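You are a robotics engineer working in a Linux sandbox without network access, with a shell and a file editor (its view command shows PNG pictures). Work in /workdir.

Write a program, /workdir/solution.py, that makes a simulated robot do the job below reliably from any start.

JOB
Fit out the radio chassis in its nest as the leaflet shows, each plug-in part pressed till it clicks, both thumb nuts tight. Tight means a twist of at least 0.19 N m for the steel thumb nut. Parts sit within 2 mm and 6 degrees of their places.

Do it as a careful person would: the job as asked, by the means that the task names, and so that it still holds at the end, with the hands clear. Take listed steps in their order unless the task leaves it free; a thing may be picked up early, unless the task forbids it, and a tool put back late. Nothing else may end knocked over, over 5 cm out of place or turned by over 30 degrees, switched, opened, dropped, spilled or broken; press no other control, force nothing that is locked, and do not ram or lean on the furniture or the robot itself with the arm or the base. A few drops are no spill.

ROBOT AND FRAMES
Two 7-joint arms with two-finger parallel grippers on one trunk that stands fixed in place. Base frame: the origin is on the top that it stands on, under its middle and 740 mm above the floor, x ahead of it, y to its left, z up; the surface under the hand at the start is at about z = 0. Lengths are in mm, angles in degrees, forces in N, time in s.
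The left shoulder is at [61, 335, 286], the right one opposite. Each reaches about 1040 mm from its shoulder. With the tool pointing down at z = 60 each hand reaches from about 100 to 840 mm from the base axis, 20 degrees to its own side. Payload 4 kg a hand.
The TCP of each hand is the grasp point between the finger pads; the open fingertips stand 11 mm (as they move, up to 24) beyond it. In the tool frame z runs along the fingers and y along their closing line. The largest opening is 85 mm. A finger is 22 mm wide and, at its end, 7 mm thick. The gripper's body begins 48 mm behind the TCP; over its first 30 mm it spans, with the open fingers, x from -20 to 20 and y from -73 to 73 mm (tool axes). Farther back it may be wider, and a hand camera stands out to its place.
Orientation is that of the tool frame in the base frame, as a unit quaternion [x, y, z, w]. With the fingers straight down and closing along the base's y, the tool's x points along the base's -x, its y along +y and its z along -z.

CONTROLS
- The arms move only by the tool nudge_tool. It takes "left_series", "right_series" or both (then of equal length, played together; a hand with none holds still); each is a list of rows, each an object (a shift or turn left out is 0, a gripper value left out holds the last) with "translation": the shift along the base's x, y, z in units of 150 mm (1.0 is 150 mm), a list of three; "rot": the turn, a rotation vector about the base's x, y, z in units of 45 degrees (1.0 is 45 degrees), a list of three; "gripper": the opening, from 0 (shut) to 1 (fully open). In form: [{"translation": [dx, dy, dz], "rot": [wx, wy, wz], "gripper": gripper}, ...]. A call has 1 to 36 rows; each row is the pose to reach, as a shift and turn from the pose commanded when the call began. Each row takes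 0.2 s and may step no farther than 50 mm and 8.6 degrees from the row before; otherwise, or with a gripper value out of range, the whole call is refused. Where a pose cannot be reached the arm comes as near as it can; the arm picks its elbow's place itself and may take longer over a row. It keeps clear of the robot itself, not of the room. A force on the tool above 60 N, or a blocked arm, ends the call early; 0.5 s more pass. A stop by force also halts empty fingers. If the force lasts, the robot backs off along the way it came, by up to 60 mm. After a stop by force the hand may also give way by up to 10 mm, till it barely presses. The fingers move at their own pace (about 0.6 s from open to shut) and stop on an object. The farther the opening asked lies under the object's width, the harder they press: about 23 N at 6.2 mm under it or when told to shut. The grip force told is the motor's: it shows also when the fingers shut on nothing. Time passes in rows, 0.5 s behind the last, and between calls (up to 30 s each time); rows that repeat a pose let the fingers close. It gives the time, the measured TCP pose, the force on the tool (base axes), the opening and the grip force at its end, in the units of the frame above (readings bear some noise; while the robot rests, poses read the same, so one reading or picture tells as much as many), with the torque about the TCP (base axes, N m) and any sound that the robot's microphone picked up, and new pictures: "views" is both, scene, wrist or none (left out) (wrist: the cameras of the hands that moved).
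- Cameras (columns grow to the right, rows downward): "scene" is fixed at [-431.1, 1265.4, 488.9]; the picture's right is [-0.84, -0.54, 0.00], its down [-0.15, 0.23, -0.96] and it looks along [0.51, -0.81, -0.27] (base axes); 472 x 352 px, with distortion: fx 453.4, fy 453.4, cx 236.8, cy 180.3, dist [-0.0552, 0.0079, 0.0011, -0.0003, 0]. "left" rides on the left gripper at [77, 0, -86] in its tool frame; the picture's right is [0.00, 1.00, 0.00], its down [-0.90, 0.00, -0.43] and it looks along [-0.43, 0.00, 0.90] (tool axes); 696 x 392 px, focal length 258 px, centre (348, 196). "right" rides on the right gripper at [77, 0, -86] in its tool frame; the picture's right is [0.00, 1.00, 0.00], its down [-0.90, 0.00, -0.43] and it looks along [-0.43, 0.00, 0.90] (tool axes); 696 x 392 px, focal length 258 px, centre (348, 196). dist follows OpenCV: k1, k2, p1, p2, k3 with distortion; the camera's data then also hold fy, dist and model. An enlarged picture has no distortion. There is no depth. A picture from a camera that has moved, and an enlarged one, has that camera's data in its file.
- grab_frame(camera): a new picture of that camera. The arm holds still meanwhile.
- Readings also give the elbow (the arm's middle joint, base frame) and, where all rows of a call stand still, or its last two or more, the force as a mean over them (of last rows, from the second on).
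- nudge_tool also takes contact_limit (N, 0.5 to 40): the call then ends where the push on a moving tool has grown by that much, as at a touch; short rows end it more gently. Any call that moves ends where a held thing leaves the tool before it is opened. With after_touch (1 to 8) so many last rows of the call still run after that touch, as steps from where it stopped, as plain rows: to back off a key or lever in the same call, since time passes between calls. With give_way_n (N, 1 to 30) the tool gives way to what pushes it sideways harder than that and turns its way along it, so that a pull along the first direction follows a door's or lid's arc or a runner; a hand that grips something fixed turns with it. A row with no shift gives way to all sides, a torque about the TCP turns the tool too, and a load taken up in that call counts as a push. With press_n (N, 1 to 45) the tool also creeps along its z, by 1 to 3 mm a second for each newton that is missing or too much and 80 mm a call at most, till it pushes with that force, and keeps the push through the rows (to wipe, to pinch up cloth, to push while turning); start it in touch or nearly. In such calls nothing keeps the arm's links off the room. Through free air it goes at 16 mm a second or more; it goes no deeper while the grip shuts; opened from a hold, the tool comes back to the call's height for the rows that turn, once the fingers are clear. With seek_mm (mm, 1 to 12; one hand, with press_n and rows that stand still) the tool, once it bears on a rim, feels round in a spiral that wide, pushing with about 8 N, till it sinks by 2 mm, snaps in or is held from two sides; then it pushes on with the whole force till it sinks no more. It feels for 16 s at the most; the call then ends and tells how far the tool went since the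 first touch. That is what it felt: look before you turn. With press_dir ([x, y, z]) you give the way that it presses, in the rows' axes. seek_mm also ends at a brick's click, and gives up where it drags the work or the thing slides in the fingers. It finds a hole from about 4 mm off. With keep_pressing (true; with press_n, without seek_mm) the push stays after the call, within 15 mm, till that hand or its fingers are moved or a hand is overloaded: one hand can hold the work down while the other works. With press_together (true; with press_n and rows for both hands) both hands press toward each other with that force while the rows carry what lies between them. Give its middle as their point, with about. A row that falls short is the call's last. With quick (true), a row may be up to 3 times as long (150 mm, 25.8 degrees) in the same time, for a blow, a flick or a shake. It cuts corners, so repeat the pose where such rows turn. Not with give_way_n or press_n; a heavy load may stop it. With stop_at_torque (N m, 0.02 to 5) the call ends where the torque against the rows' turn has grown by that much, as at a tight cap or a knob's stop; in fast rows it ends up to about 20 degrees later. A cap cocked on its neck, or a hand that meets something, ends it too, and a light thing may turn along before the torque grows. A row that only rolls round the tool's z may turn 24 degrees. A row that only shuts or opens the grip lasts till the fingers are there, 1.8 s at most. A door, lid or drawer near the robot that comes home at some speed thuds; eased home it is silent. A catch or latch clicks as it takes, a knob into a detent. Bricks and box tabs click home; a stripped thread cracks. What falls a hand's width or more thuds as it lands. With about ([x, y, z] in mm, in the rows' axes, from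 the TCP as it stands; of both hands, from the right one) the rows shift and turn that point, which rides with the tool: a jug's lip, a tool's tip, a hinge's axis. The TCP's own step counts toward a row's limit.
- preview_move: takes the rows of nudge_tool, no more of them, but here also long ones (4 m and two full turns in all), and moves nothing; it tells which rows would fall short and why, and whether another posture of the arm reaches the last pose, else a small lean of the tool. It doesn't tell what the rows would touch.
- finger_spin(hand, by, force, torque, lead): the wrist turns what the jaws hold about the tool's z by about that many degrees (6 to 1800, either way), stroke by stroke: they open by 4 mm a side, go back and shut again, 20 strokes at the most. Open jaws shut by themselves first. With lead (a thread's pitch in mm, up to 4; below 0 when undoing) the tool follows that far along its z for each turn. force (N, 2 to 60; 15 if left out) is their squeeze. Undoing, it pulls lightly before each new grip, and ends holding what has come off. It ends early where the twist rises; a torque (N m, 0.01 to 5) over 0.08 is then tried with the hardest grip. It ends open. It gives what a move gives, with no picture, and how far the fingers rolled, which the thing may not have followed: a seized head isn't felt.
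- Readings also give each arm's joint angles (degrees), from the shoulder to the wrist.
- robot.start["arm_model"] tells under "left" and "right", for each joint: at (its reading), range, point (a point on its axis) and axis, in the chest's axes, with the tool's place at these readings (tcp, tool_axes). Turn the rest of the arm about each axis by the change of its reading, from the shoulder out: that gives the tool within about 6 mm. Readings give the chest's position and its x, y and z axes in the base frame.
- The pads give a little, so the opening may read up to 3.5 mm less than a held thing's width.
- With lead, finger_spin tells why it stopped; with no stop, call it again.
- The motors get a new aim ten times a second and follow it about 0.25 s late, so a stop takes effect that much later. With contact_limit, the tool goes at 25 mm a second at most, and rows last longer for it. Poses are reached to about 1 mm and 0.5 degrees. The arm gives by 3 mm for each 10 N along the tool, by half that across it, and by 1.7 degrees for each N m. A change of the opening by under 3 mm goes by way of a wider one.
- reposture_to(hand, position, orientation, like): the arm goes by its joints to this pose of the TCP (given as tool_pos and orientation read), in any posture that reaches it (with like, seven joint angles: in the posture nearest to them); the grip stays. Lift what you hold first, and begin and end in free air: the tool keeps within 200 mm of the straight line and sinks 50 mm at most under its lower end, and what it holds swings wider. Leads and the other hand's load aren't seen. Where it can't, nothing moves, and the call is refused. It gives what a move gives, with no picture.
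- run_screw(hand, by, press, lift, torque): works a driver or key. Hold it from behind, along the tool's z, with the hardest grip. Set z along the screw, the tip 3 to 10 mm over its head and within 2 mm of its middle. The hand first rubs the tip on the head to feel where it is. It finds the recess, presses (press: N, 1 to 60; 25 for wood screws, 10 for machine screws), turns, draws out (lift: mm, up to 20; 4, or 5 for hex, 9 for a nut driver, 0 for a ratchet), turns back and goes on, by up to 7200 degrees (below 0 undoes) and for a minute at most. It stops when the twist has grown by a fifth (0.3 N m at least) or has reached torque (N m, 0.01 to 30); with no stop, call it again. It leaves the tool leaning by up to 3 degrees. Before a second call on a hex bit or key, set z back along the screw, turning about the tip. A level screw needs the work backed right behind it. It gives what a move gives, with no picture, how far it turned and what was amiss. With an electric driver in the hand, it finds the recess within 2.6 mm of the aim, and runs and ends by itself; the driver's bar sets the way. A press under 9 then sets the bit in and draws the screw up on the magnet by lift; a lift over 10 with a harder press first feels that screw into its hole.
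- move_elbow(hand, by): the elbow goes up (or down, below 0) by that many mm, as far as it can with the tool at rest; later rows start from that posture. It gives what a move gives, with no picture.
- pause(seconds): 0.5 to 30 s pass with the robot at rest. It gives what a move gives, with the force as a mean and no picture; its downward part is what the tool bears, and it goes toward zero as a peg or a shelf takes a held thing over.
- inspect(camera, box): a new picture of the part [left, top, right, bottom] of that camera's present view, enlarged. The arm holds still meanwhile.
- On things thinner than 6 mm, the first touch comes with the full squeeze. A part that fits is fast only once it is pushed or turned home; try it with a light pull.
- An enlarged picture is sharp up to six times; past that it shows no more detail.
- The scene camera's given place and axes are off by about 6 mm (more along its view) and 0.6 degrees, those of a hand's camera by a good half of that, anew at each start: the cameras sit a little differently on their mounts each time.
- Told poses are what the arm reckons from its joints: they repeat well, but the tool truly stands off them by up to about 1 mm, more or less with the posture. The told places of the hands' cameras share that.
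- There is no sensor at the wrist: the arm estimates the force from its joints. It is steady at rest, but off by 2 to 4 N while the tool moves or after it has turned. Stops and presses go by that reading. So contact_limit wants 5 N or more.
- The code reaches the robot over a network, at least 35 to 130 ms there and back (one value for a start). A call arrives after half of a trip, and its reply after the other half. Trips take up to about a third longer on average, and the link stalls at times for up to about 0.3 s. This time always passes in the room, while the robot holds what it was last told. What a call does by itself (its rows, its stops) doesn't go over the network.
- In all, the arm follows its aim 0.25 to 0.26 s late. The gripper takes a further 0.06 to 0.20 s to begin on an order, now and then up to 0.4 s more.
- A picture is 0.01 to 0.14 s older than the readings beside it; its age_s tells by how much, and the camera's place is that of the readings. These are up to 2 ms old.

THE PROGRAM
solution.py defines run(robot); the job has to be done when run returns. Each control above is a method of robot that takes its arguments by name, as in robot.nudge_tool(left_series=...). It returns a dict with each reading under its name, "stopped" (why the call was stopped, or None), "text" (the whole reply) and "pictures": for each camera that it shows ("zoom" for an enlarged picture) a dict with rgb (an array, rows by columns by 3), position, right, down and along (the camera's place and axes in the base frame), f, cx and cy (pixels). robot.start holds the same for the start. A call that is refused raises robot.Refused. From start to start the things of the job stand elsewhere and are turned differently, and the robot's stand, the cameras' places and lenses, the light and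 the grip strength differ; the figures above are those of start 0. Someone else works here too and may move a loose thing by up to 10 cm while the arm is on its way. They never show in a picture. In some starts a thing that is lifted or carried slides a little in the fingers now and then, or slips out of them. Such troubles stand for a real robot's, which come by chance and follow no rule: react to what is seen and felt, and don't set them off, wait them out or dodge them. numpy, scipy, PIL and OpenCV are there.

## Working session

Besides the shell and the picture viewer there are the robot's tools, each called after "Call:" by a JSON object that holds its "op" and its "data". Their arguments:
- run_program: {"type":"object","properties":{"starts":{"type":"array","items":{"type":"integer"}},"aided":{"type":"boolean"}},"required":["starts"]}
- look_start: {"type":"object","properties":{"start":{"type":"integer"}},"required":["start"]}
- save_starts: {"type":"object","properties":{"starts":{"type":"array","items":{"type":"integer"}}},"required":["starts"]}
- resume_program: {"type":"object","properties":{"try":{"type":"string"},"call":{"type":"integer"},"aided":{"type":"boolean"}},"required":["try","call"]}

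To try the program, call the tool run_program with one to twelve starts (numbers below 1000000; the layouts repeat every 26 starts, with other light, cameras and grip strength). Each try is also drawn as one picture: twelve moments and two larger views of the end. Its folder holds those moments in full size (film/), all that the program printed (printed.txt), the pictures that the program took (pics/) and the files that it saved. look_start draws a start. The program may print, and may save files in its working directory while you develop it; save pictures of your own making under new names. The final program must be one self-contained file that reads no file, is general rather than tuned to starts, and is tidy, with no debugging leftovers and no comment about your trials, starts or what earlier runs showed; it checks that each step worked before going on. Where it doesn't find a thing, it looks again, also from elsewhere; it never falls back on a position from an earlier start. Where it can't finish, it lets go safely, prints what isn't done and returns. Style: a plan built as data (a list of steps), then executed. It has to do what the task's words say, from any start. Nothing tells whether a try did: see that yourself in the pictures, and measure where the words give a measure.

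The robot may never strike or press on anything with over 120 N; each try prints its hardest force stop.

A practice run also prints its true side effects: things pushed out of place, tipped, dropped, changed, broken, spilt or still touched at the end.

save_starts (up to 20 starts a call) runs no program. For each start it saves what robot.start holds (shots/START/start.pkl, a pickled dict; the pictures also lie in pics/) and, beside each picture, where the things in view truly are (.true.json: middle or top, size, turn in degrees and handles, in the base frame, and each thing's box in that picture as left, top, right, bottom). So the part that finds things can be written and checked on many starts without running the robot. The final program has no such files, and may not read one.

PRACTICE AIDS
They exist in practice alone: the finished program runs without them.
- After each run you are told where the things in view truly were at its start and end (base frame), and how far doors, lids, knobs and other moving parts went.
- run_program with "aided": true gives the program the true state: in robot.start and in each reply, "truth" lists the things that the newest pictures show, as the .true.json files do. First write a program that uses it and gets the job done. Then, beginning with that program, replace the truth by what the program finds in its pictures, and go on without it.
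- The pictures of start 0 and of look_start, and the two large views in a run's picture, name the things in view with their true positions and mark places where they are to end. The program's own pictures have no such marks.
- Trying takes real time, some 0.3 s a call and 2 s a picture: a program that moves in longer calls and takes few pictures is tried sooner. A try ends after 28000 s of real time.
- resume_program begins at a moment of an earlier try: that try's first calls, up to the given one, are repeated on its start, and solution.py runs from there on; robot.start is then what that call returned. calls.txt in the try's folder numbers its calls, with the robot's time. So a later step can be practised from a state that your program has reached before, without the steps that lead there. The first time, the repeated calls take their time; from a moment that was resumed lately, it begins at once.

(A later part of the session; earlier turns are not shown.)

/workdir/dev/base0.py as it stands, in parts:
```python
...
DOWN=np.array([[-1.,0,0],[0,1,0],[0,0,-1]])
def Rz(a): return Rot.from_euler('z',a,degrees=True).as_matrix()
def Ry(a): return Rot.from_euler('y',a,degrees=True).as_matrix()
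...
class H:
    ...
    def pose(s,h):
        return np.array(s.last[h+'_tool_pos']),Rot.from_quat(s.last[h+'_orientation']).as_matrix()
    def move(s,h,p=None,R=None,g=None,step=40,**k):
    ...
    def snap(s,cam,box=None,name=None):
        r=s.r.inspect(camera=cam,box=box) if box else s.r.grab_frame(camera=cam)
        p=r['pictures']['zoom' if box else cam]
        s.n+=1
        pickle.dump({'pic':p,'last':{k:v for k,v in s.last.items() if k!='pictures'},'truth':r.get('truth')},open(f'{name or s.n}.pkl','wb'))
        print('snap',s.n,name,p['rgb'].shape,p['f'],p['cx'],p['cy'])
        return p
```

```bash
cd /workdir; head -c 3000 runs/005_start1/printed.txt; cat > dev/mont.py <<'E'
import sys,pickle,numpy as np,cv2,glob,os
out=sys.argv[1];cols=int(sys.argv[2]);sc=float(sys.argv[3]);ims=[]
for f in sys.argv[4:]:
    if f.endswith('.pkl'): im=pickle.load(open(f,'rb'))['pic']['rgb'][:,:,::-1].copy()
    else: im=cv2.imread(f)
    im=cv2.resize(im,(int(696*sc),int(392*sc)),interpolation=cv2.INTER_AREA if sc<1 else cv2.INTER_CUBIC)
    cv2.putText(im,os.path.basename(f)[:-4],(4,14),0,0.45,(0,0,255),1);ims.append(im)
while len(ims)%cols: ims.append(ims[0]*0)
cv2.imwrite(out,np.vstack([np.hstack(ims[i:i+cols]) for i in range(0,len(ims),cols)]))
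E
python3 dev/mont.py pics/m.png 3 0.8 $(ls runs/005_start1/*.pkl | grep -v full)
python3 dev/mont.py pics/m2.png 2 1 $(ls runs/005_start1/*.pkl | grep full)
```

```text
{'stopped': None, 'text': 'right hand would fall short: row 2 (row 2: joint 4 at its end (1 is at the shoulder); short by 152.0 mm and 82.0 degrees; no clear posture reaches the last pose from here)', 'right hand would fall short': 'row 2 (row 2: joint 4 at its end (1 is at the shoulder); short by 152.0 mm and 82.0 degrees; no clear posture reaches the last pose from here)', 'truth': [{'name': 'green main board', 'centre': [292.0, 382.0, 24.0], 'size': [166.0, 136.0, 24.0], 'yaw': -90.0, 'tilt': 0, 'foot_top_z': [12.0, 36.0]}, {'name': 'white spacer', 'centre': [398.0, 206.0, 16.0], 'size': [14.0, 14.0, 31.0], 'yaw': -45.0, 'tilt': 0, 'foot_top_z': [0.0, 31.0]}, {'name': 'white spacer', 'centre': [142.0, 314.0, 16.0], 'size': [14.0, 14.0, 31.0], 'yaw': 118.0, 'tilt': 0, 'foot_top_z': [0.0, 31.0]}, {'name': 'hold-down bridge', 'centre': [355.0, -6.0, 8.0], 'size': [166.0, 18.0, 16.0], 'yaw': 57.0, 'tilt': 0, 'foot_top_z': [0.0, 16.0]}, {'name': 'brown power connector', 'centre': [438.0, 514.0, 12.0], 'size': [34.0, 14.0, 24.0], 'yaw': 165.0, 'tilt': 0, 'foot_top_z': [0.0, 24.0]}, {'name': 'grey speaker connector', 'centre': [155.0, 674.0, 12.0], 'size': [28.0, 14.0, 24.0], 'yaw': 178.0, 'tilt': 0, 'foot_top_z': [0.0, 24.0]}, {'name': 'yellow phone connector', 'centre': [316.0, 543.0, 12.0], 'size': [22.0, 14.0, 24.0], 'yaw': -50.0, 'tilt': 0, 'foot_top_z': [0.0, 24.0]}, {'name': 'silver tuner', 'centre': [400.0, -349.0, 15.0], 'size': [42.0, 13.0, 30.0], 'yaw': 82.0, 'tilt': 0, 'foot_top_z': [0.0, 30.0]}, {'name': 'blue wireless module', 'centre': [547.0, -40.0, 15.0], 'size': [28.0, 13.0, 30.0], 'yaw':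 112.0, 'tilt': 0, 'foot_top_z': [0.0, 30.0]}, {'name': 'black heat sink', 'centre': [526.0, -181.0, 13.0], 'size': [40.0, 20.0, 26.0], 'yaw': 53.0, 'tilt': 0, 'foot_top_z': [0.0, 26.0]}, {'name': 'gold shield can', 'centre': [456.0, -59.0, 8.0], 'size': [26.0, 22.0, 16.0], 'yaw': -85.0, 'tilt': 0, 'foot_top_z': [0.0, 16.0]}, {'name': 'orange relay', 'centre': [253.0, -148.0, 11.0], 'size': [15.0, 15.0, 22.0], 'yaw': 19.0, 'tilt': 0, 'foot_top_z': [0.0, 22.0]}, {'name': 'orange relay', 'centre': [385.0, -256.0, 11.0], 'size': [15.0, 15.0, 22.0], 'yaw': -78.0, 'tilt': 0, 'foot_top_z': [0.0, 22.0]}, {'name': 'green blade fuse', 'centre': [247.0, -86.0, 10.0], 'size': [19.0, 5.0, 19.0], 'yaw': 30.0, 'tilt': 0, 'foot_top_z': [0.0, 19.0]}, {'name': 'steel thumb nut', 'centre': [150.0, -333.0, 9.0], 'size': [25.0, 25.0, 17.0], 'yaw': -136.0, 'tilt': 0, 'foot_top_z': [0.0, 17.0]}, {'name': 'steel thumb nut', 'centre': [393.0, -170.0, 9.0], 'size': [25.0, 25.0, 17.0], 'yaw': -5.0, 'tilt': 0, 'foot_top_z': [0.0, 17.0]}], 'pictures': {}}
{'stopped': None, 'text': 'every row is in reach', 'every row is in reach': '', 'truth': [{'name': 'green main board', 'centre': [292.0, 382.0, 24.0], 'size': [166.0, 136.0, 24.0], 'yaw': -90.0, 'tilt': 0, 'foot_top_z': [12.0, 36.0]}, {'name': 'white spacer', 'centre': [398.0, 206.0, 16.0], 'size': [14.0, 14.0, 31.0], 'yaw': 
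```

View /workdir/pics/m.png

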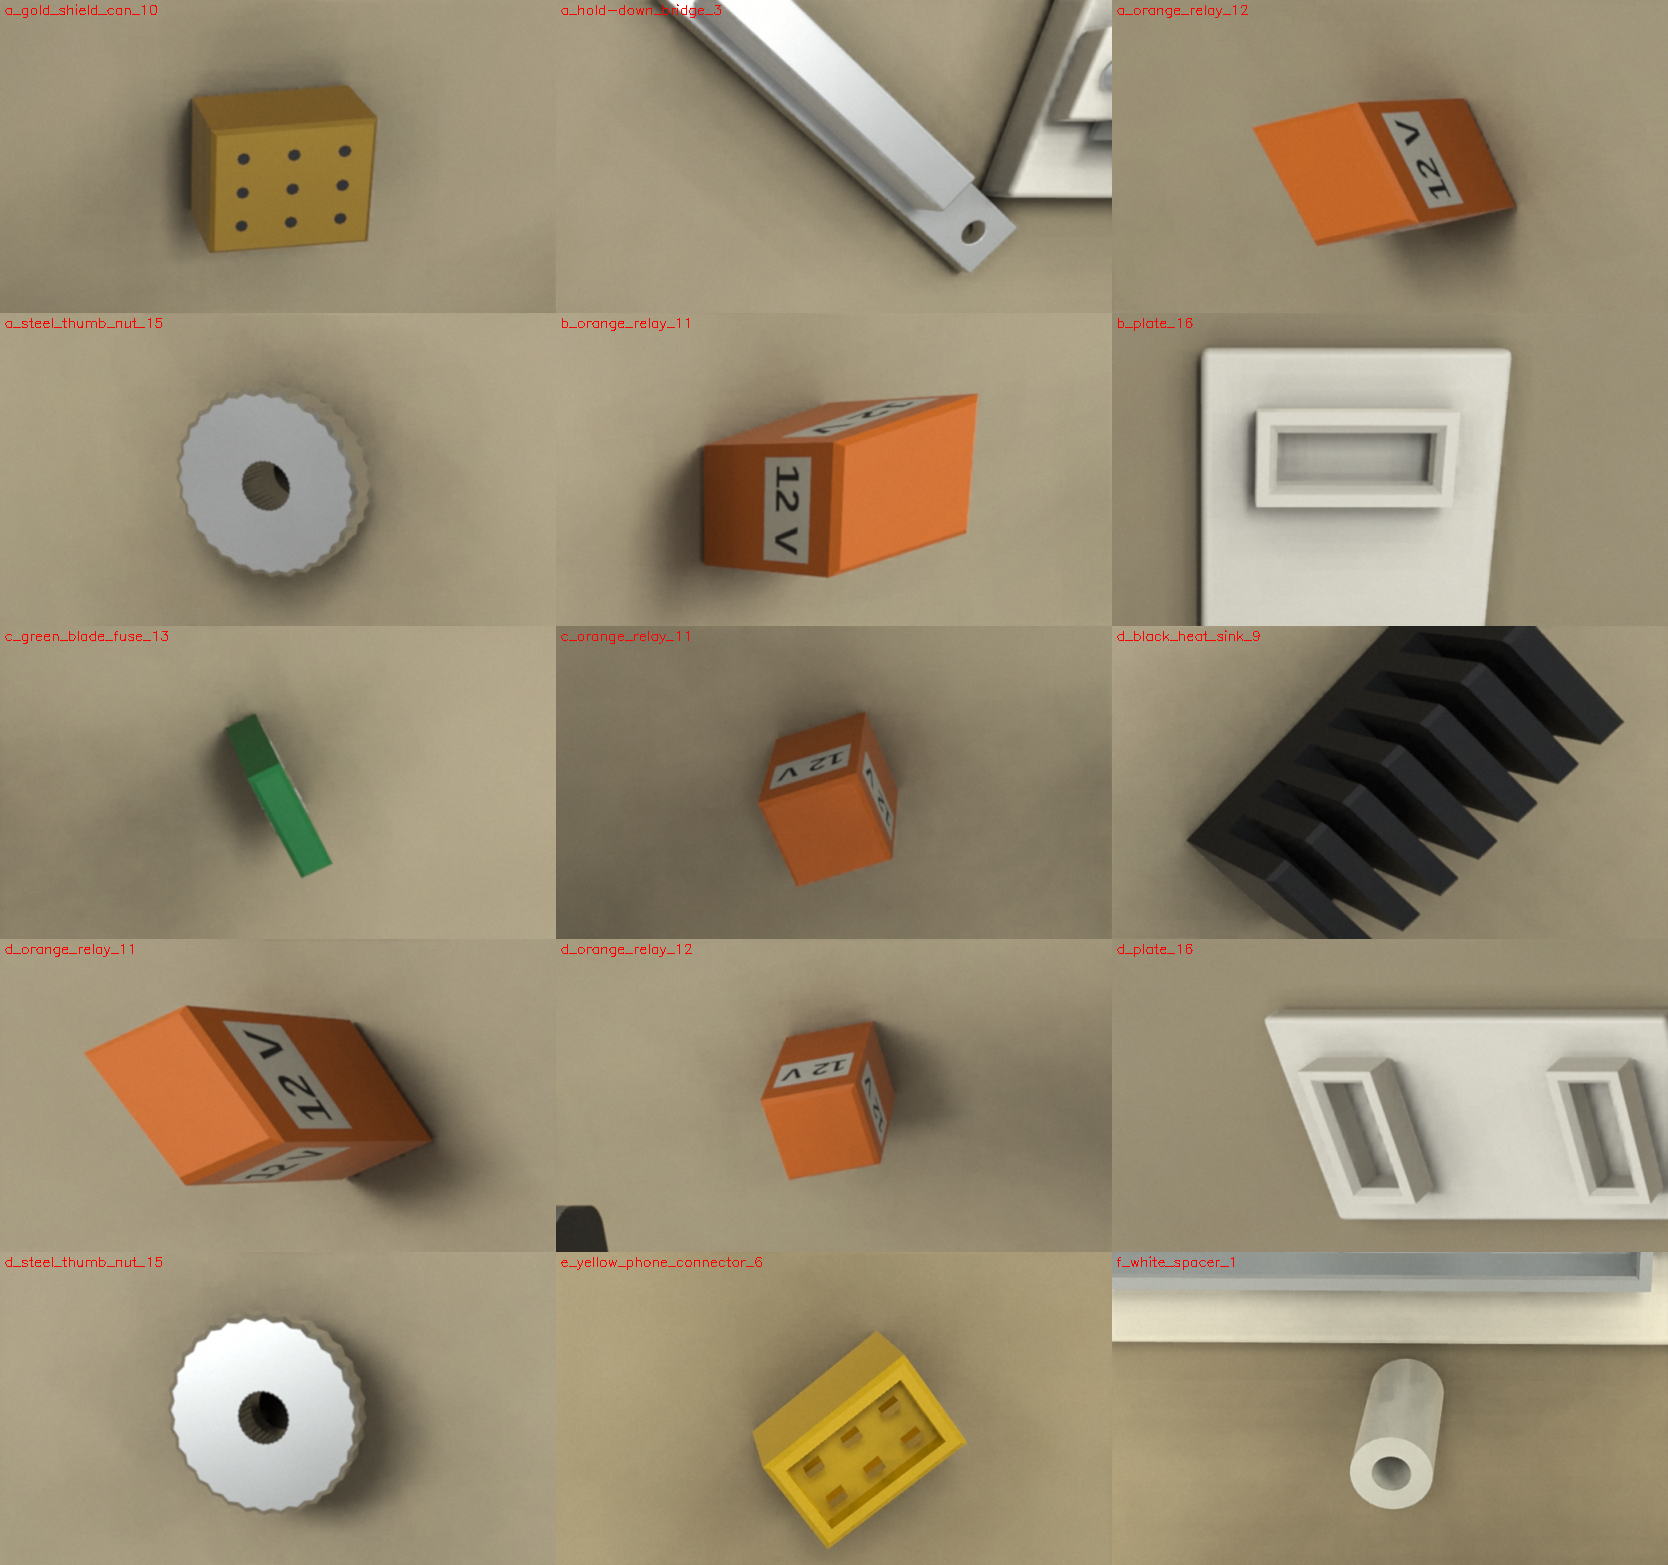

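View /workdir/pics/m2.png

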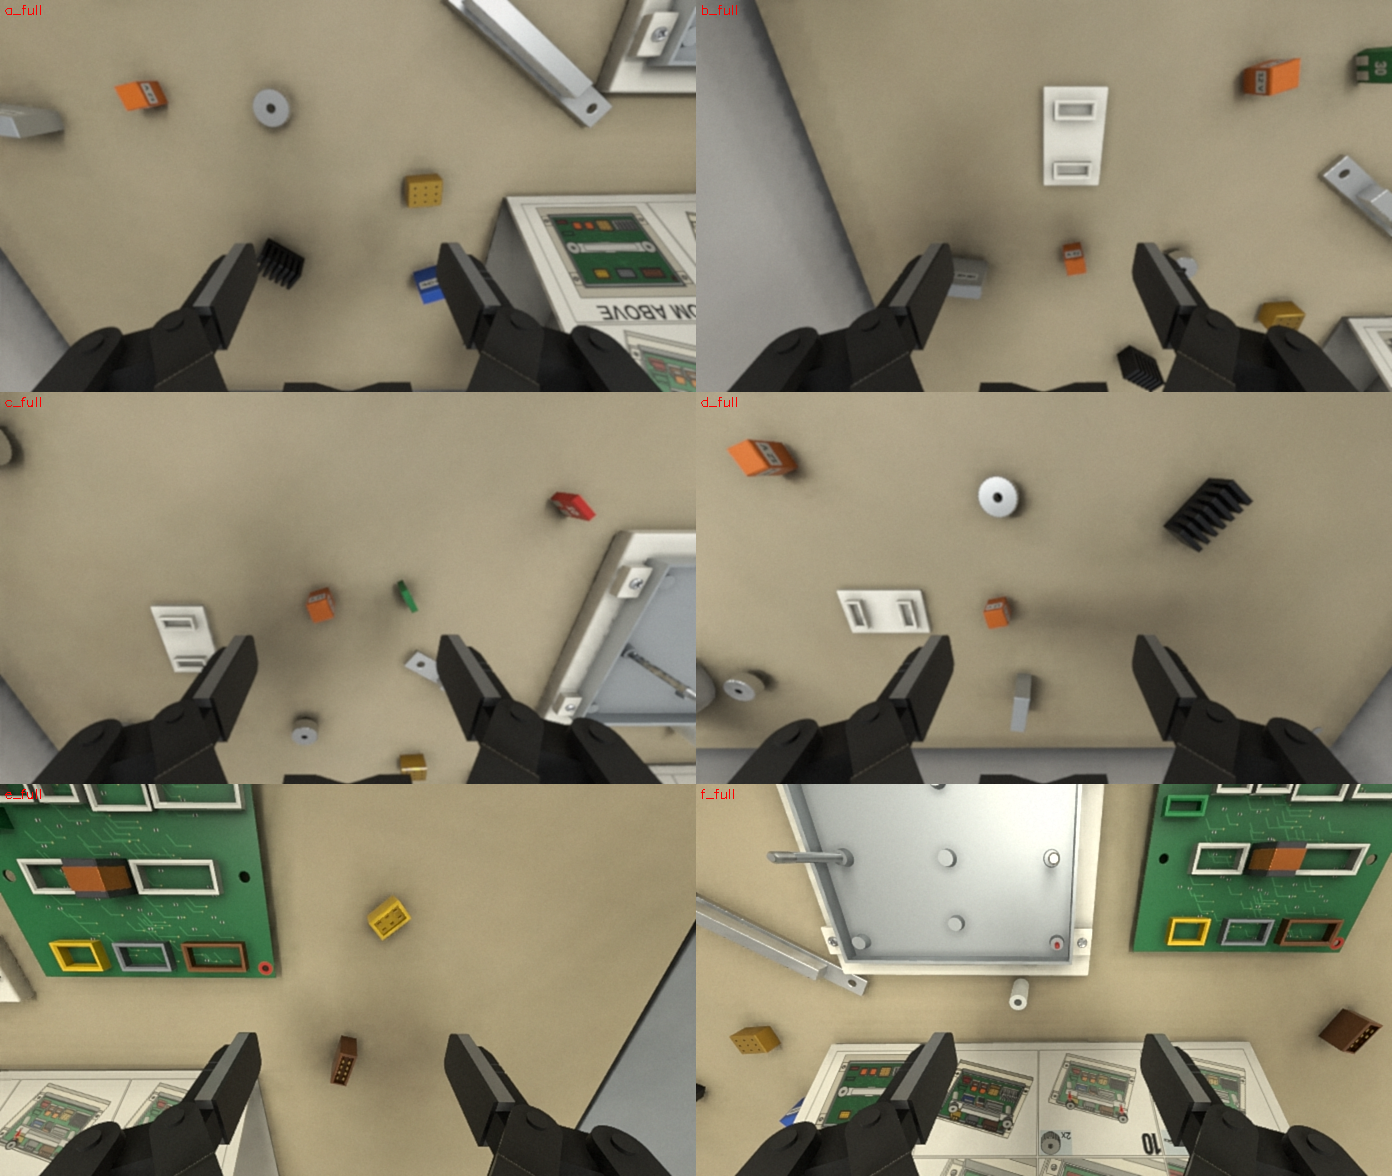

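```bash
cd /workdir; cat > dev/mast.py <<'E'
import pickle,numpy as np,cv2
def proj(p,X):
    d=np.array(X,float)-p['position']; z=d@p['along']
    x=(d@p['right'])/z;y=(d@p['down'])/z
    k=p['dist'];r2=x*x+y*y;s=1+k[0]*r2+k[1]*r2*r2
    return np.stack([p['cx']+p['f']*x*s,p['cy']+p['f']*y*s],-1)
ims=[]
for s in (21,16,5,7,8,22):
    p=pickle.load(open(f'shots/{s}/start.pkl','rb'))['pictures']['scene']
    im=cv2.resize(p['rgb'][:,:,::-1],None,fx=1.4,fy=1.4,interpolation=cv2.INTER_CUBIC)
    def L(X,c=(0,0,255)): cv2.polylines(im,[(proj(p,X)*1.4).astype(np.int32)],False,c,1)
    a=np.linspace(0,6.283,30)
    for z in(0,40): L(np.stack([-20+50*np.cos(a),50*np.sin(a),z+0*a],1))
    for y in(330,-330):
        for z in (0,150): L(np.stack([60+46*np.cos(a),y+46*np.sin(a),z+0*a],1))
    L([[-80,-25,85],[60,-25,85],[60,25,85],[-80,25,85],[-80,-25,85]],(0,255,0))
    L(np.linspace([0,0,85],[-250,0,650],20),(255,0,255))
    ims.append(im)
cv2.imwrite('pics/m.png',np.vstack([np.hstack(ims[:3]),np.hstack(ims[3:])]))
E
python3 dev/mast.py
```

```text
(no output)
```

View /workdir/pics/m.png

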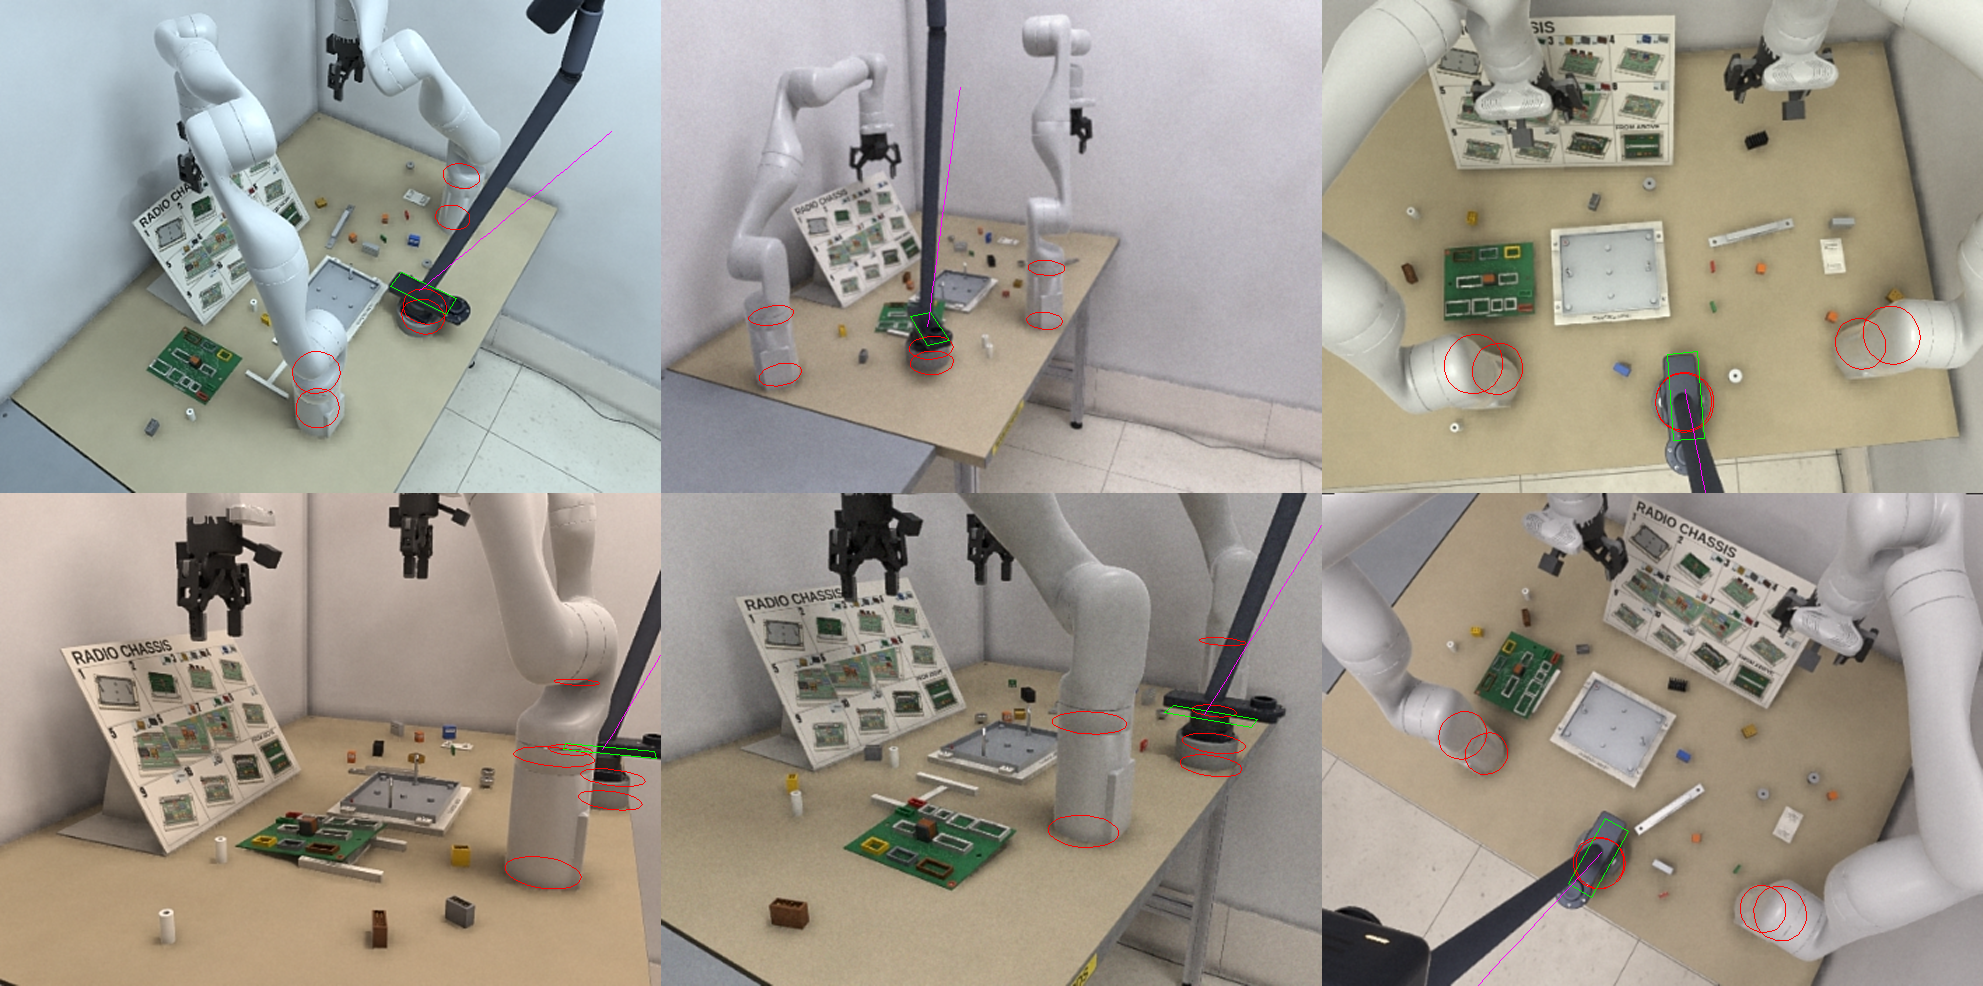

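```bash
cd /workdir; cat >> dev/base0.py <<'E'
SGN={'left':np.array([-1,1,1,1,1,1,1.]),'right':np.array([1,1,-1,1,-1,1,-1.])}
SH={'left':np.array([60,330,285.]),'right':np.array([60,-330,285.])}
L1,L2,L3=420.8,314.3,309.5
def wrap(a): return (a+180)%360-180
def ik(hand,p,R,psi=0):
    S=SH[hand];W=np.array(p)-L3*R[:,2];d=np.linalg.norm(W-S);u=(W-S)/d
    a=(L1*L1-L2*L2+d*d)/(2*d);r=np.sqrt(L1*L1-a*a)
    up=np.array([0,0,1.])-u*u[2];up/=np.linalg.norm(up);side=np.cross(up,u)
    n=up*np.cos(np.radians(psi))+side*np.sin(np.radians(psi))
    E=S+a*u+r*n;z=(E-S)/L1;y=np.cross(n,u);R3=np.stack([np.cross(y,z),y,z],1)
    q4=np.degrees(np.arccos(z@(W-E)/L2))
    q123=Rot.from_matrix(R3).as_euler('ZYZ',degrees=True)
    if abs(q123[2])>90: q123=np.array([q123[0]+180,-q123[1],q123[2]+180])
    q567=Rot.from_matrix((R3@Ry(q4)).T@R@Rz(180)).as_euler('ZYZ',degrees=True)
    return wrap(np.r_[q123,q4,q567])*SGN[hand]
def repo(s,hand,p,R,psi=0):
    q=ik(hand,p,R,psi);t0=s.last['t']
    try: s.last=s.r.reposture_to(hand=hand,position=[float(v) for v in p],orientation=[float(v) for v in Rot.from_matrix(R).as_quat()],like=[float(v) for v in q])
    except s.r.Refused as e:
        print('REFUSED',p,np.round(q),e);return
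    print(hand,'repo',np.round(p,1),np.round(q),'got',s.last[hand+'_tool_pos'],s.last[hand+'_joint angles'],'dt',round(s.last['t']-t0,1),s.last['stopped'])
H.repo=repo
def proj(p,X):
    d=np.array(X)-p['position']; z=d@p['along']
    return p['cx']+p['f']*(d@p['right'])/z,p['cy']+p['f']*(d@p['down'])/z,z
def zoom_on(s,hand,P,name=None):
    p,R=s.pose(hand)
    cam=dict(position=p+R@[77,0,-86.5],right=R@[0,1,0],down=R@[-.902,0,-.432],along=R@[-.432,0,.902],f=257.7,cx=348,cy=196)
    u,v,_=proj(cam,P)
    box=[max(0,u.min()),max(0,v.min()),min(696,u.max()),min(392,v.max())]
    return s.snap(hand,[float(b) for b in box],name)
H.zoom_on=zoom_on
def rect(c,a,b,z=10): return np.array([[c[0]+i*a,c[1]+j*b,z] for i in(-1,1) for j in(-1,1)])
E
cat > dev/e3.py <<'E'
def run(robot):
    h=H(robot)
    h.repo('right',[380,-250,300],Rz(120)@DOWN)
    B=np.array([292,382.]);C=np.array([292,170.])
    h.repo('left',[350,300,330],Rz(180)@DOWN)
    k=0
    for name,c,ex in(('b',B,(72,88)),('c',C,(90,100))):
      for yaw,back,z in((180,40,150),(120,40,150),(60,50,150),(-120,40,150),(-80,40,150),(180,-40,170),(-100,130,110),(80,130,110),(180,77,110)):
        R=Rz(yaw)@DOWN
        cam=np.r_[c,0]+R[:,0]*back
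        p=cam-R[:,0]*77;p[2]=z
        if np.hypot(p[0]-60,p[1]-330)<250: p[0]+=260-np.hypot(p[0]-60,p[1]-330)
        h.move('left',p,R)
        h.repo('left',p,R)
        h.snap('left',name=f'{name}{k}_full')
        h.zoom_on('left',rect(c,*ex,15),name=f'{name}{k}_z')
        if yaw in(180,-100,80):
            for i in(-1,1):
                for j in(-1,1): h.zoom_on('left',rect(c+[i*ex[0]/2,j*ex[1]/2],ex[0]*.52,ex[1]*.52,15),name=f'{name}{k}_q{i+1}{j+1}')
        k+=1
    h.move('left',[300,600,150],Rz(120)@DOWN)
    for g in(1,.6,.3,.15,0):
        h.move('left',g=g)
        h.snap('left',name=f'g{g}_full')
        h.snap('left',[200,220,496,386],name=f'g{g}_z')
E
cat dev/base0.py dev/e3.py > solution.py
```

```text
(no output)
```

Call:
{"op": "run_program", "data": {"starts": [1]}}

```text
start 1: the program ran to its end; ended at 137 s after 130 calls; force stops 0; side effects: none; picture: runs/006_start1/film.png
truly, at the start (base frame, mm): green main board middle [292.0, 382.0, 24.0], turned -90.0 degrees; white spacer middle [398.0, 206.0, 16.0], turned -45.0 degrees; white spacer middle [142.0, 314.0, 16.0], turned 118.0 degrees; hold-down bridge middle [355.0, -6.0, 8.0], turned 57.0 degrees; brown power connector middle [438.0, 514.0, 12.0], turned 165.0 degrees; grey speaker connector middle [155.0, 674.0, 12.0], turned 178.0 degrees; yellow phone connector middle [316.0, 543.0, 12.0], turned -50.0 degrees; silver tuner middle [400.0, -349.0, 15.0], turned 82.0 degrees; blue wireless module middle [547.0, -40.0, 15.0], turned 112.0 degrees; black heat sink middle [526.0, -181.0, 13.0], turned 53.0 degrees; gold shield can middle [456.0, -59.0, 8.0], turned -85.0 degrees; orange relay middle [253.0, -148.0, 11.0], turned 19.0 degrees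; orange relay middle [385.0, -256.0, 11.0], turned -78.0 degrees; green blade fuse middle [247.0, -86.0, 10.0], turned 30.0 degrees; steel thumb nut middle [150.0, -333.0, 9.0], turned -136.0 degrees; steel thumb nut middle [393.0, -170.0, 9.0], turned -5.0 degrees
truly, at the end (base frame, mm): green main board middle [292.0, 382.0, 24.0], turned -90.0 degrees; white spacer middle [398.0, 206.0, 16.0], turned -45.0 degrees; white spacer middle [142.0, 314.0, 16.0], turned 118.0 degrees; hold-down bridge middle [355.0, -6.0, 8.0], turned 57.0 degrees; brown power connector middle [438.0, 514.0, 12.0], turned 165.0 degrees; grey speaker connector middle [155.0, 674.0, 12.0], turned 178.0 degrees; yellow phone connector middle [316.0, 543.0, 12.0], turned -50.0 degrees; silver tuner middle [400.0, -349.0, 15.0], turned 82.0 degrees; blue wireless module middle [547.0, -40.0, 15.0], turned 112.0 degrees; black heat sink middle [526.0, -181.0, 13.0], turned 53.0 degrees; gold shield can middle [456.0, -59.0, 8.0], turned -85.0 degrees; orange relay middle [253.0, -148.0, 11.0], turned 19.0 degrees; orange relay middle [385.0, -256.0, 11.0], turned -78.0 degrees; red blade fuse middle [184.0, 11.0, 10.0], turned 52.0 degrees; green blade fuse middle [247.0, -86.0, 10.0], turned 30.0 degrees; steel thumb nut middle [150.0, -333.0, 9.0], turned -136.0 degrees
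216.3
snap 63 c15_q20 (392, 696, 3) 1019.3 134.4 -110.8
snap 64 c15_q22 (392, 696, 3) 681.6 236.2 265.6
left -> [282.8 117.8 110. ] got [286.4, 136.2, 110.5] [84.5, 90.0, 127.7, 131.4, -63.2, 117.4, -175.1] F [0.8, -1.4, -0.6] w 85.1 None
left repo [282.8 117.8 110. ] [ 44.  19.   0. 128.   0.  33.  56.] got [283.1, 117.9, 110.0] [42.8, 19.2, -0.4, 127.8, 0.0, 33.2, 56.6] dt 12.4 None
snap 65 c16_full (392, 696, 3) 257.7 348.0 196.0
snap 66 c16_z (392, 696, 3) 433.3 383.4 163.1
snap 67 c16_q00 (392, 696, 3) 680.7 240.9 266.0
snap 68 c16_q02 (392, 696, 3) 1013.1 139.4 -106.9
snap 69 c16_q20 (392, 696, 3) 727.7 560.7 215.2
snap 70 c16_q22 (392, 696, 3) 1070.0 525.1 -179.4
left -> [292. 170. 110.] got [291.7, 170.1, 110.1] [54.8, 17.1, 24.9, 133.2, -13.2, 31.9, -19.5] F [0.5, -2.2, 4.1] w 85.1 None
left repo [292. 170. 110.] [ 35.  16.   0. 132.   0.  31. -35.] got [292.0, 170.5, 109.8] [34.3, 16.6, -0.2, 132.4, 0.6, 31.0, -34.9] dt 1.9 None
snap 71 c17_full (392, 696, 3) 257.7 348.0 196.0
snap 72 c17_z (392, 696, 3) 445.4 345.6 254.8
snap 73 c17_q00 (392, 696, 3) 1065.5 70.7 57.5
snap 74 c17_q02 (392, 696, 3) 1068.9 614.9 56.4
snap 75 c17_q20 (392, 696, 3) 713.3 118.2 417.5
snap 76 c17_q22 (392, 696, 3) 715.9 572.3 416.7
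left -> [300. 600. 150.] got [299.4, 600.2, 150.0] [-75.7, 24.0, -35.9, 114.6, 18.9, 47.6, 88.7] F [2.1, -0.9, 4.6] w 85.1 None
left -> [299.4 600.2 150. ] got [299.6, 599.9, 150.1] [-75.7, 23.9, -35.9, 114.6, 18.9, 47.5, 88.6] F [2.2, -0.2, 5.3] w 85.1 None
snap 77 g1_full (392, 696, 3) 257.7 348.0 196.0
snap 78 g1_z (392, 696, 3) 605.9 348.0 -55.6
left -> [299.6 599.9 150.1] got [299.5, 599.9, 150.0] [-75.7, 24.0, -35.9, 114.6, 18.9, 47.5, 88.6] F [1.5, -0.6, 5.1] w 51.1 None
snap 79 g0.6_full (392, 696, 3) 257.7 348.0 196.0
snap 80 g0.6_z (392, 696, 3) 605.9 348.0 -55.6
left -> [299.5 599.9 150. ] got [299.5, 599.9, 150.0] [-75.7, 24.0, -35.9, 114.6, 18.9, 47.5, 88.6] F [1.3, -0.1, 4.9] w 25.2 None
snap 81 g0.3_full (392, 696, 3) 257.7 348.0 196.0
snap 82 g0.3_z (392, 696, 3) 605.9 348.0 -55.6
left -> [299.5 599.9 150. ] got [299.5, 599.9, 150.0] [-75.7, 24.0, -35.9, 114.6, 18.9, 47.5, 88.6] F [1.0, -0.4, 4.8] w 12.6 None
snap 83 g0.15_full (392, 696, 3) 257.7 348.0 196.0
snap 84 g0.15_z (392, 696, 3) 605.9 348.0 -55.6
left -> [299.5 599.9 150. ] got [299.5, 599.9, 150.0] [-75.7, 24.0, -35.9, 114.6, 18.9, 47.5, 88.6] F [0.7, -0.7, 4.8] w 0.0 None
snap 85 g0_full (392, 696, 3) 257.7 348.0 196.0
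snap 86 g0_z (392, 696, 3) 605.9 348.0 -55.6
```

```bash
cd /workdir; grep -v '^snap' runs/006_start1/printed.txt | cut -c1-200 | head -40; python3 dev/mont.py pics/m.png 2 1.4 runs/006_start1/b8_q*.pkl runs/006_start1/c17_q*.pkl
```

```text
right repo [ 380 -250  300] [ 14.   4.   0. 104.  -0.  72. -74.] got [379.3, -250.0, 299.6] [13.1, 4.1, -0.9, 103.7, 0.2, 72.2, -74.2] dt 11.5 None
left repo [350 300 330] [  6.  -2.   0. 104.   0.  78.  -6.] got [350.3, 299.5, 329.8] [15.3, -2.4, 9.0, 104.7, 0.5, 77.6, -6.3] dt 7.1 None
left -> [313.2 382.  150. ] got [312.4, 382.3, 150.0] [3.6, 8.0, 17.5, 132.9, -3.7, 39.8, 16.2] F [0.7, -1.1, 5.6] w 85.1 None
left repo [313.2 382.  150. ] [-12.   8.   0. 132.   0.  40.  12.] got [312.7, 382.3, 150.3] [-9.0, 8.0, 3.2, 132.5, -0.6, 39.7, 12.4] dt 1.6 None
left -> [304.1 414.  150. ] got [305.2, 413.5, 149.9] [-22.0, 8.2, -2.7, 132.4, 0.0, 39.3, 79.8] F [1.9, -3.1, 3.7] w 85.1 None
left repo [304.1 414.  150. ] [-19.   8.   0. 133.   0.  40.  79.] got [303.6, 414.1, 149.7] [-21.5, 8.2, -2.5, 132.5, 0.8, 39.5, 78.3] dt 1.1 None
left -> [305.5 405.4 150. ] got [305.7, 404.8, 150.5] [-27.9, 8.1, -11.7, 132.6, 2.4, 39.2, 134.4] F [0.5, 0.6, 1.5] w 85.1 None
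left repo [305.5 405.4 150. ] [-17.   8.   0. 133.   0.  40. 137.] got [305.8, 405.2, 150.0] [-17.6, 7.8, -0.1, 132.9, -0.2, 39.2, 137.5] dt 1.2 None
left -> [319.1 350.  150. ] got [318.6, 350.3, 149.8] [11.5, 7.9, 18.4, 133.1, -4.1, 39.2, -49.9] F [-0.3, -0.3, 2.6] w 85.1 None
left repo [319.1 350.  150. ] [ -4.   8.   0. 132.   0.  40. -56.] got [319.3, 349.8, 149.5] [-1.8, 8.1, 3.3, 132.6, -0.9, 39.1, -54.0] dt 1.6 None
left -> [319.5 345.6 150. ] got [319.4, 346.0, 150.6] [4.0, 8.1, 8.8, 132.4, -2.0, 39.8, -94.0] F [0.6, -0.9, 2.6] w 85.1 None
left repo [319.5 345.6 150. ] [ -3.   8.   0. 132.   0.  40. -97.] got [319.6, 346.1, 150.5] [-0.9, 8.2, 3.4, 132.2, -0.8, 39.8, -95.3] dt 1.0 None
left -> [308.8 382.  170. ] got [308.7, 381.5, 169.3] [-15.6, 5.0, -4.0, 131.1, 0.7, 43.9, 11.2] F [-0.6, -1.9, 5.5] w 85.1 None
left repo [308.8 382.  170. ] [-12.   5.   0. 131.   0.  44.  12.] got [308.9, 381.3, 170.0] [-15.6, 4.9, -4.0, 131.0, 0.7, 44.1, 11.1] dt 1.2 None
left -> [301.2 434.2 110. ] got [300.8, 434.8, 110.2] [-11.3, 14.8, 15.3, 136.1, -8.3, 30.0, -46.5] F [0.4, -1.8, 4.6] w 85.1 None
left repo [301.2 434.2 110. ] [-23.  15.   0. 136.   0.  30. -57.] got [301.4, 434.2, 110.0] [-20.8, 14.6, 3.6, 135.7, -2.3, 29.6, -53.4] dt 1.5 None
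left -> [320.  329.8 110. ] got [319.6, 329.5, 110.2] [-38.8, 21.2, -47.6, 135.1, 28.7, 33.2, 68.3] F [-1.1, 1.5, 3.2] w 85.1 None
left repo [320.  329.8 110. ] [  0.  14.   0. 136.   0.  30. 100.] got [319.6, 329.2, 109.5] [0.0, 14.5, 0.2, 136.1, -0.1, 29.4, 100.3] dt 2.9 None
left -> [314.2 382.  110. ] got [314.7, 382.8, 110.6] [10.5, 15.0, 27.4, 136.8, -13.9, 30.5, 28.0] F [0.6, -2.6, 4.3] w 85.1 None
left repo [314.2 382.  110. ] [-12.  14.   0. 136.   0.  30.  12.] got [314.3, 382.3, 110.1] [-11.7, 14.4, 0.4, 136.2, -0.4, 29.4, 12.3] dt 2.0 None
left -> [255. 170. 150.] got [254.3, 169.5, 149.6] [27.3, 7.9, -13.3, 133.2, 3.0, 39.1, -42.7] F [1.6, 1.1, 3.4] w 85.1 None
left repo [255. 170. 150.] [ 39.   7.   0. 133.   0.  39. -39.] got [254.5, 169.8, 149.7] [36.1, 7.4, -3.3, 133.5, 0.6, 39.1, -39.9] dt 1.3 None
left -> [284.6 202.  150. ] got [285.3, 202.2, 150.7] [21.7, 8.2, -8.6, 132.3, 2.1, 39.4, 28.1] F [0.2, 0.1, 3.3] w 85.1 None
left repo [284.6 202.  150. ] [ 30.   8.   0. 132.   0.  40.  30.] got [284.5, 201.7, 150.2] [29.9, 7.9, 0.4, 132.6, 0.1, 39.3, 30.3] dt 1.1 None
left -> [305.5 193.4 150. ] got [305.7, 193.6, 149.5] [20.6, 11.0, -9.6, 129.0, 3.1, 40.0, 87.6] F [0.0, -0.3, 1.9] w 85.1 None
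left repo [305.5 193.4 150. ] [ 29.  11.   0. 129.   0.  40.  91.] got [305.6, 193.5, 149.5] [27.8, 10.7, -1.4, 129.2, 0.6, 40.0, 90.4] dt 1.1 None
left -> [273.5 138.  150. ] got [273.7, 138.1, 150.4] [63.9, 11.4, 25.7, 128.9, -7.4, 40.8, -92.9] F [-0.2, -0.4, 4.8] w 85.1 None
left repo [273.5 138.  150. ] [  42.   11.    0.  128.    0.   41. -102.] got [273.4, 138.4, 149.9] [43.5, 11.4, 1.8, 128.0, -0.2, 40.9, -101.4] dt 2.0 None
left -> [298.4 133.6 150. ] got [298.8, 133.0, 150.2] [47.4, 13.5, 9.9, 125.0, -3.8, 41.4, -135.1] F [-1.8, -1.0, 4.0] w 85.1 None
left repo [298.4 133.6 150. ] [  39.   14.    0.  125.    0.   42. -139.] got [298.6, 133.5, 150.5] [40.0, 13.8, 0.9, 124.4, -0.3, 42.0, -139.0] dt 1.2 None
left -> [238. 170. 170.] got [238.3, 170.4, 169.1] [28.0, 3.4, -14.2, 133.1, 1.3, 43.5, -42.9] F [3.5, -2.7, 2.9] w 85.1 None
left repo [238. 170. 170.] [ 42.   3.   0. 133.   0.  44. -42.] got [238.3, 169.8, 170.2] [40.5, 2.8, -1.2, 133.3, 0.1, 43.7, -41.6] dt 1.4 None
left -> [301.2 222.2 110. ] got [300.9, 222.6, 109.2] [35.6, 15.0, 14.5, 135.9, -7.7, 29.9, -95.2] F [-0.8, -0.8, 3.7] w 85.1 None
left repo [301.2 222.2 110. ] [  24.   15.    0.  135.   -0.   30. -104.] got [300.8, 222.2, 109.5] [25.6, 14.9, 2.3, 135.5, -1.5, 29.7, -102.3] dt 1.5 None
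left -> [282.8 117.8 110. ] got [286.4, 136.2, 110.5] [84.5, 90.0, 127.7, 131.4, -63.2, 117.4, -175.1] F [0.8, -1.4, -0.6] w 85.1 None
left repo [282.8 117.8 110. ] [ 44.  19.   0. 128.   0.  33.  56.] got [283.1, 117.9, 110.0] [42.8, 19.2, -0.4, 127.8, 0.0, 33.2, 56.6] dt 12.4 None
left -> [292. 170. 110.] got [291.7, 170.1, 110.1] [54.8, 17.1, 24.9, 133.2, -13.2, 31.9, -19.5] F [0.5, -2.2, 4.1] w 85.1 None
left repo [292. 170. 110.] [ 35.  16.   0. 132.   0.  31. -35.] got [292.0, 170.5, 109.8] [34.3, 16.6, -0.2, 132.4, 0.6, 31.0, -34.9] dt 1.9 None
left -> [300. 600. 150.] got [299.4, 600.2, 150.0] [-75.7, 24.0, -35.9, 114.6, 18.9, 47.6, 88.7] F [2.1, -0.9, 4.6] w 85.1 None
left -> [299.4 600.2 150. ] got [299.6, 599.9, 150.1] [-75.7, 23.9, -35.9, 114.6, 18.9, 47.5, 88.6] F [2.2, -0.2, 5.3] w 85.1 None
```

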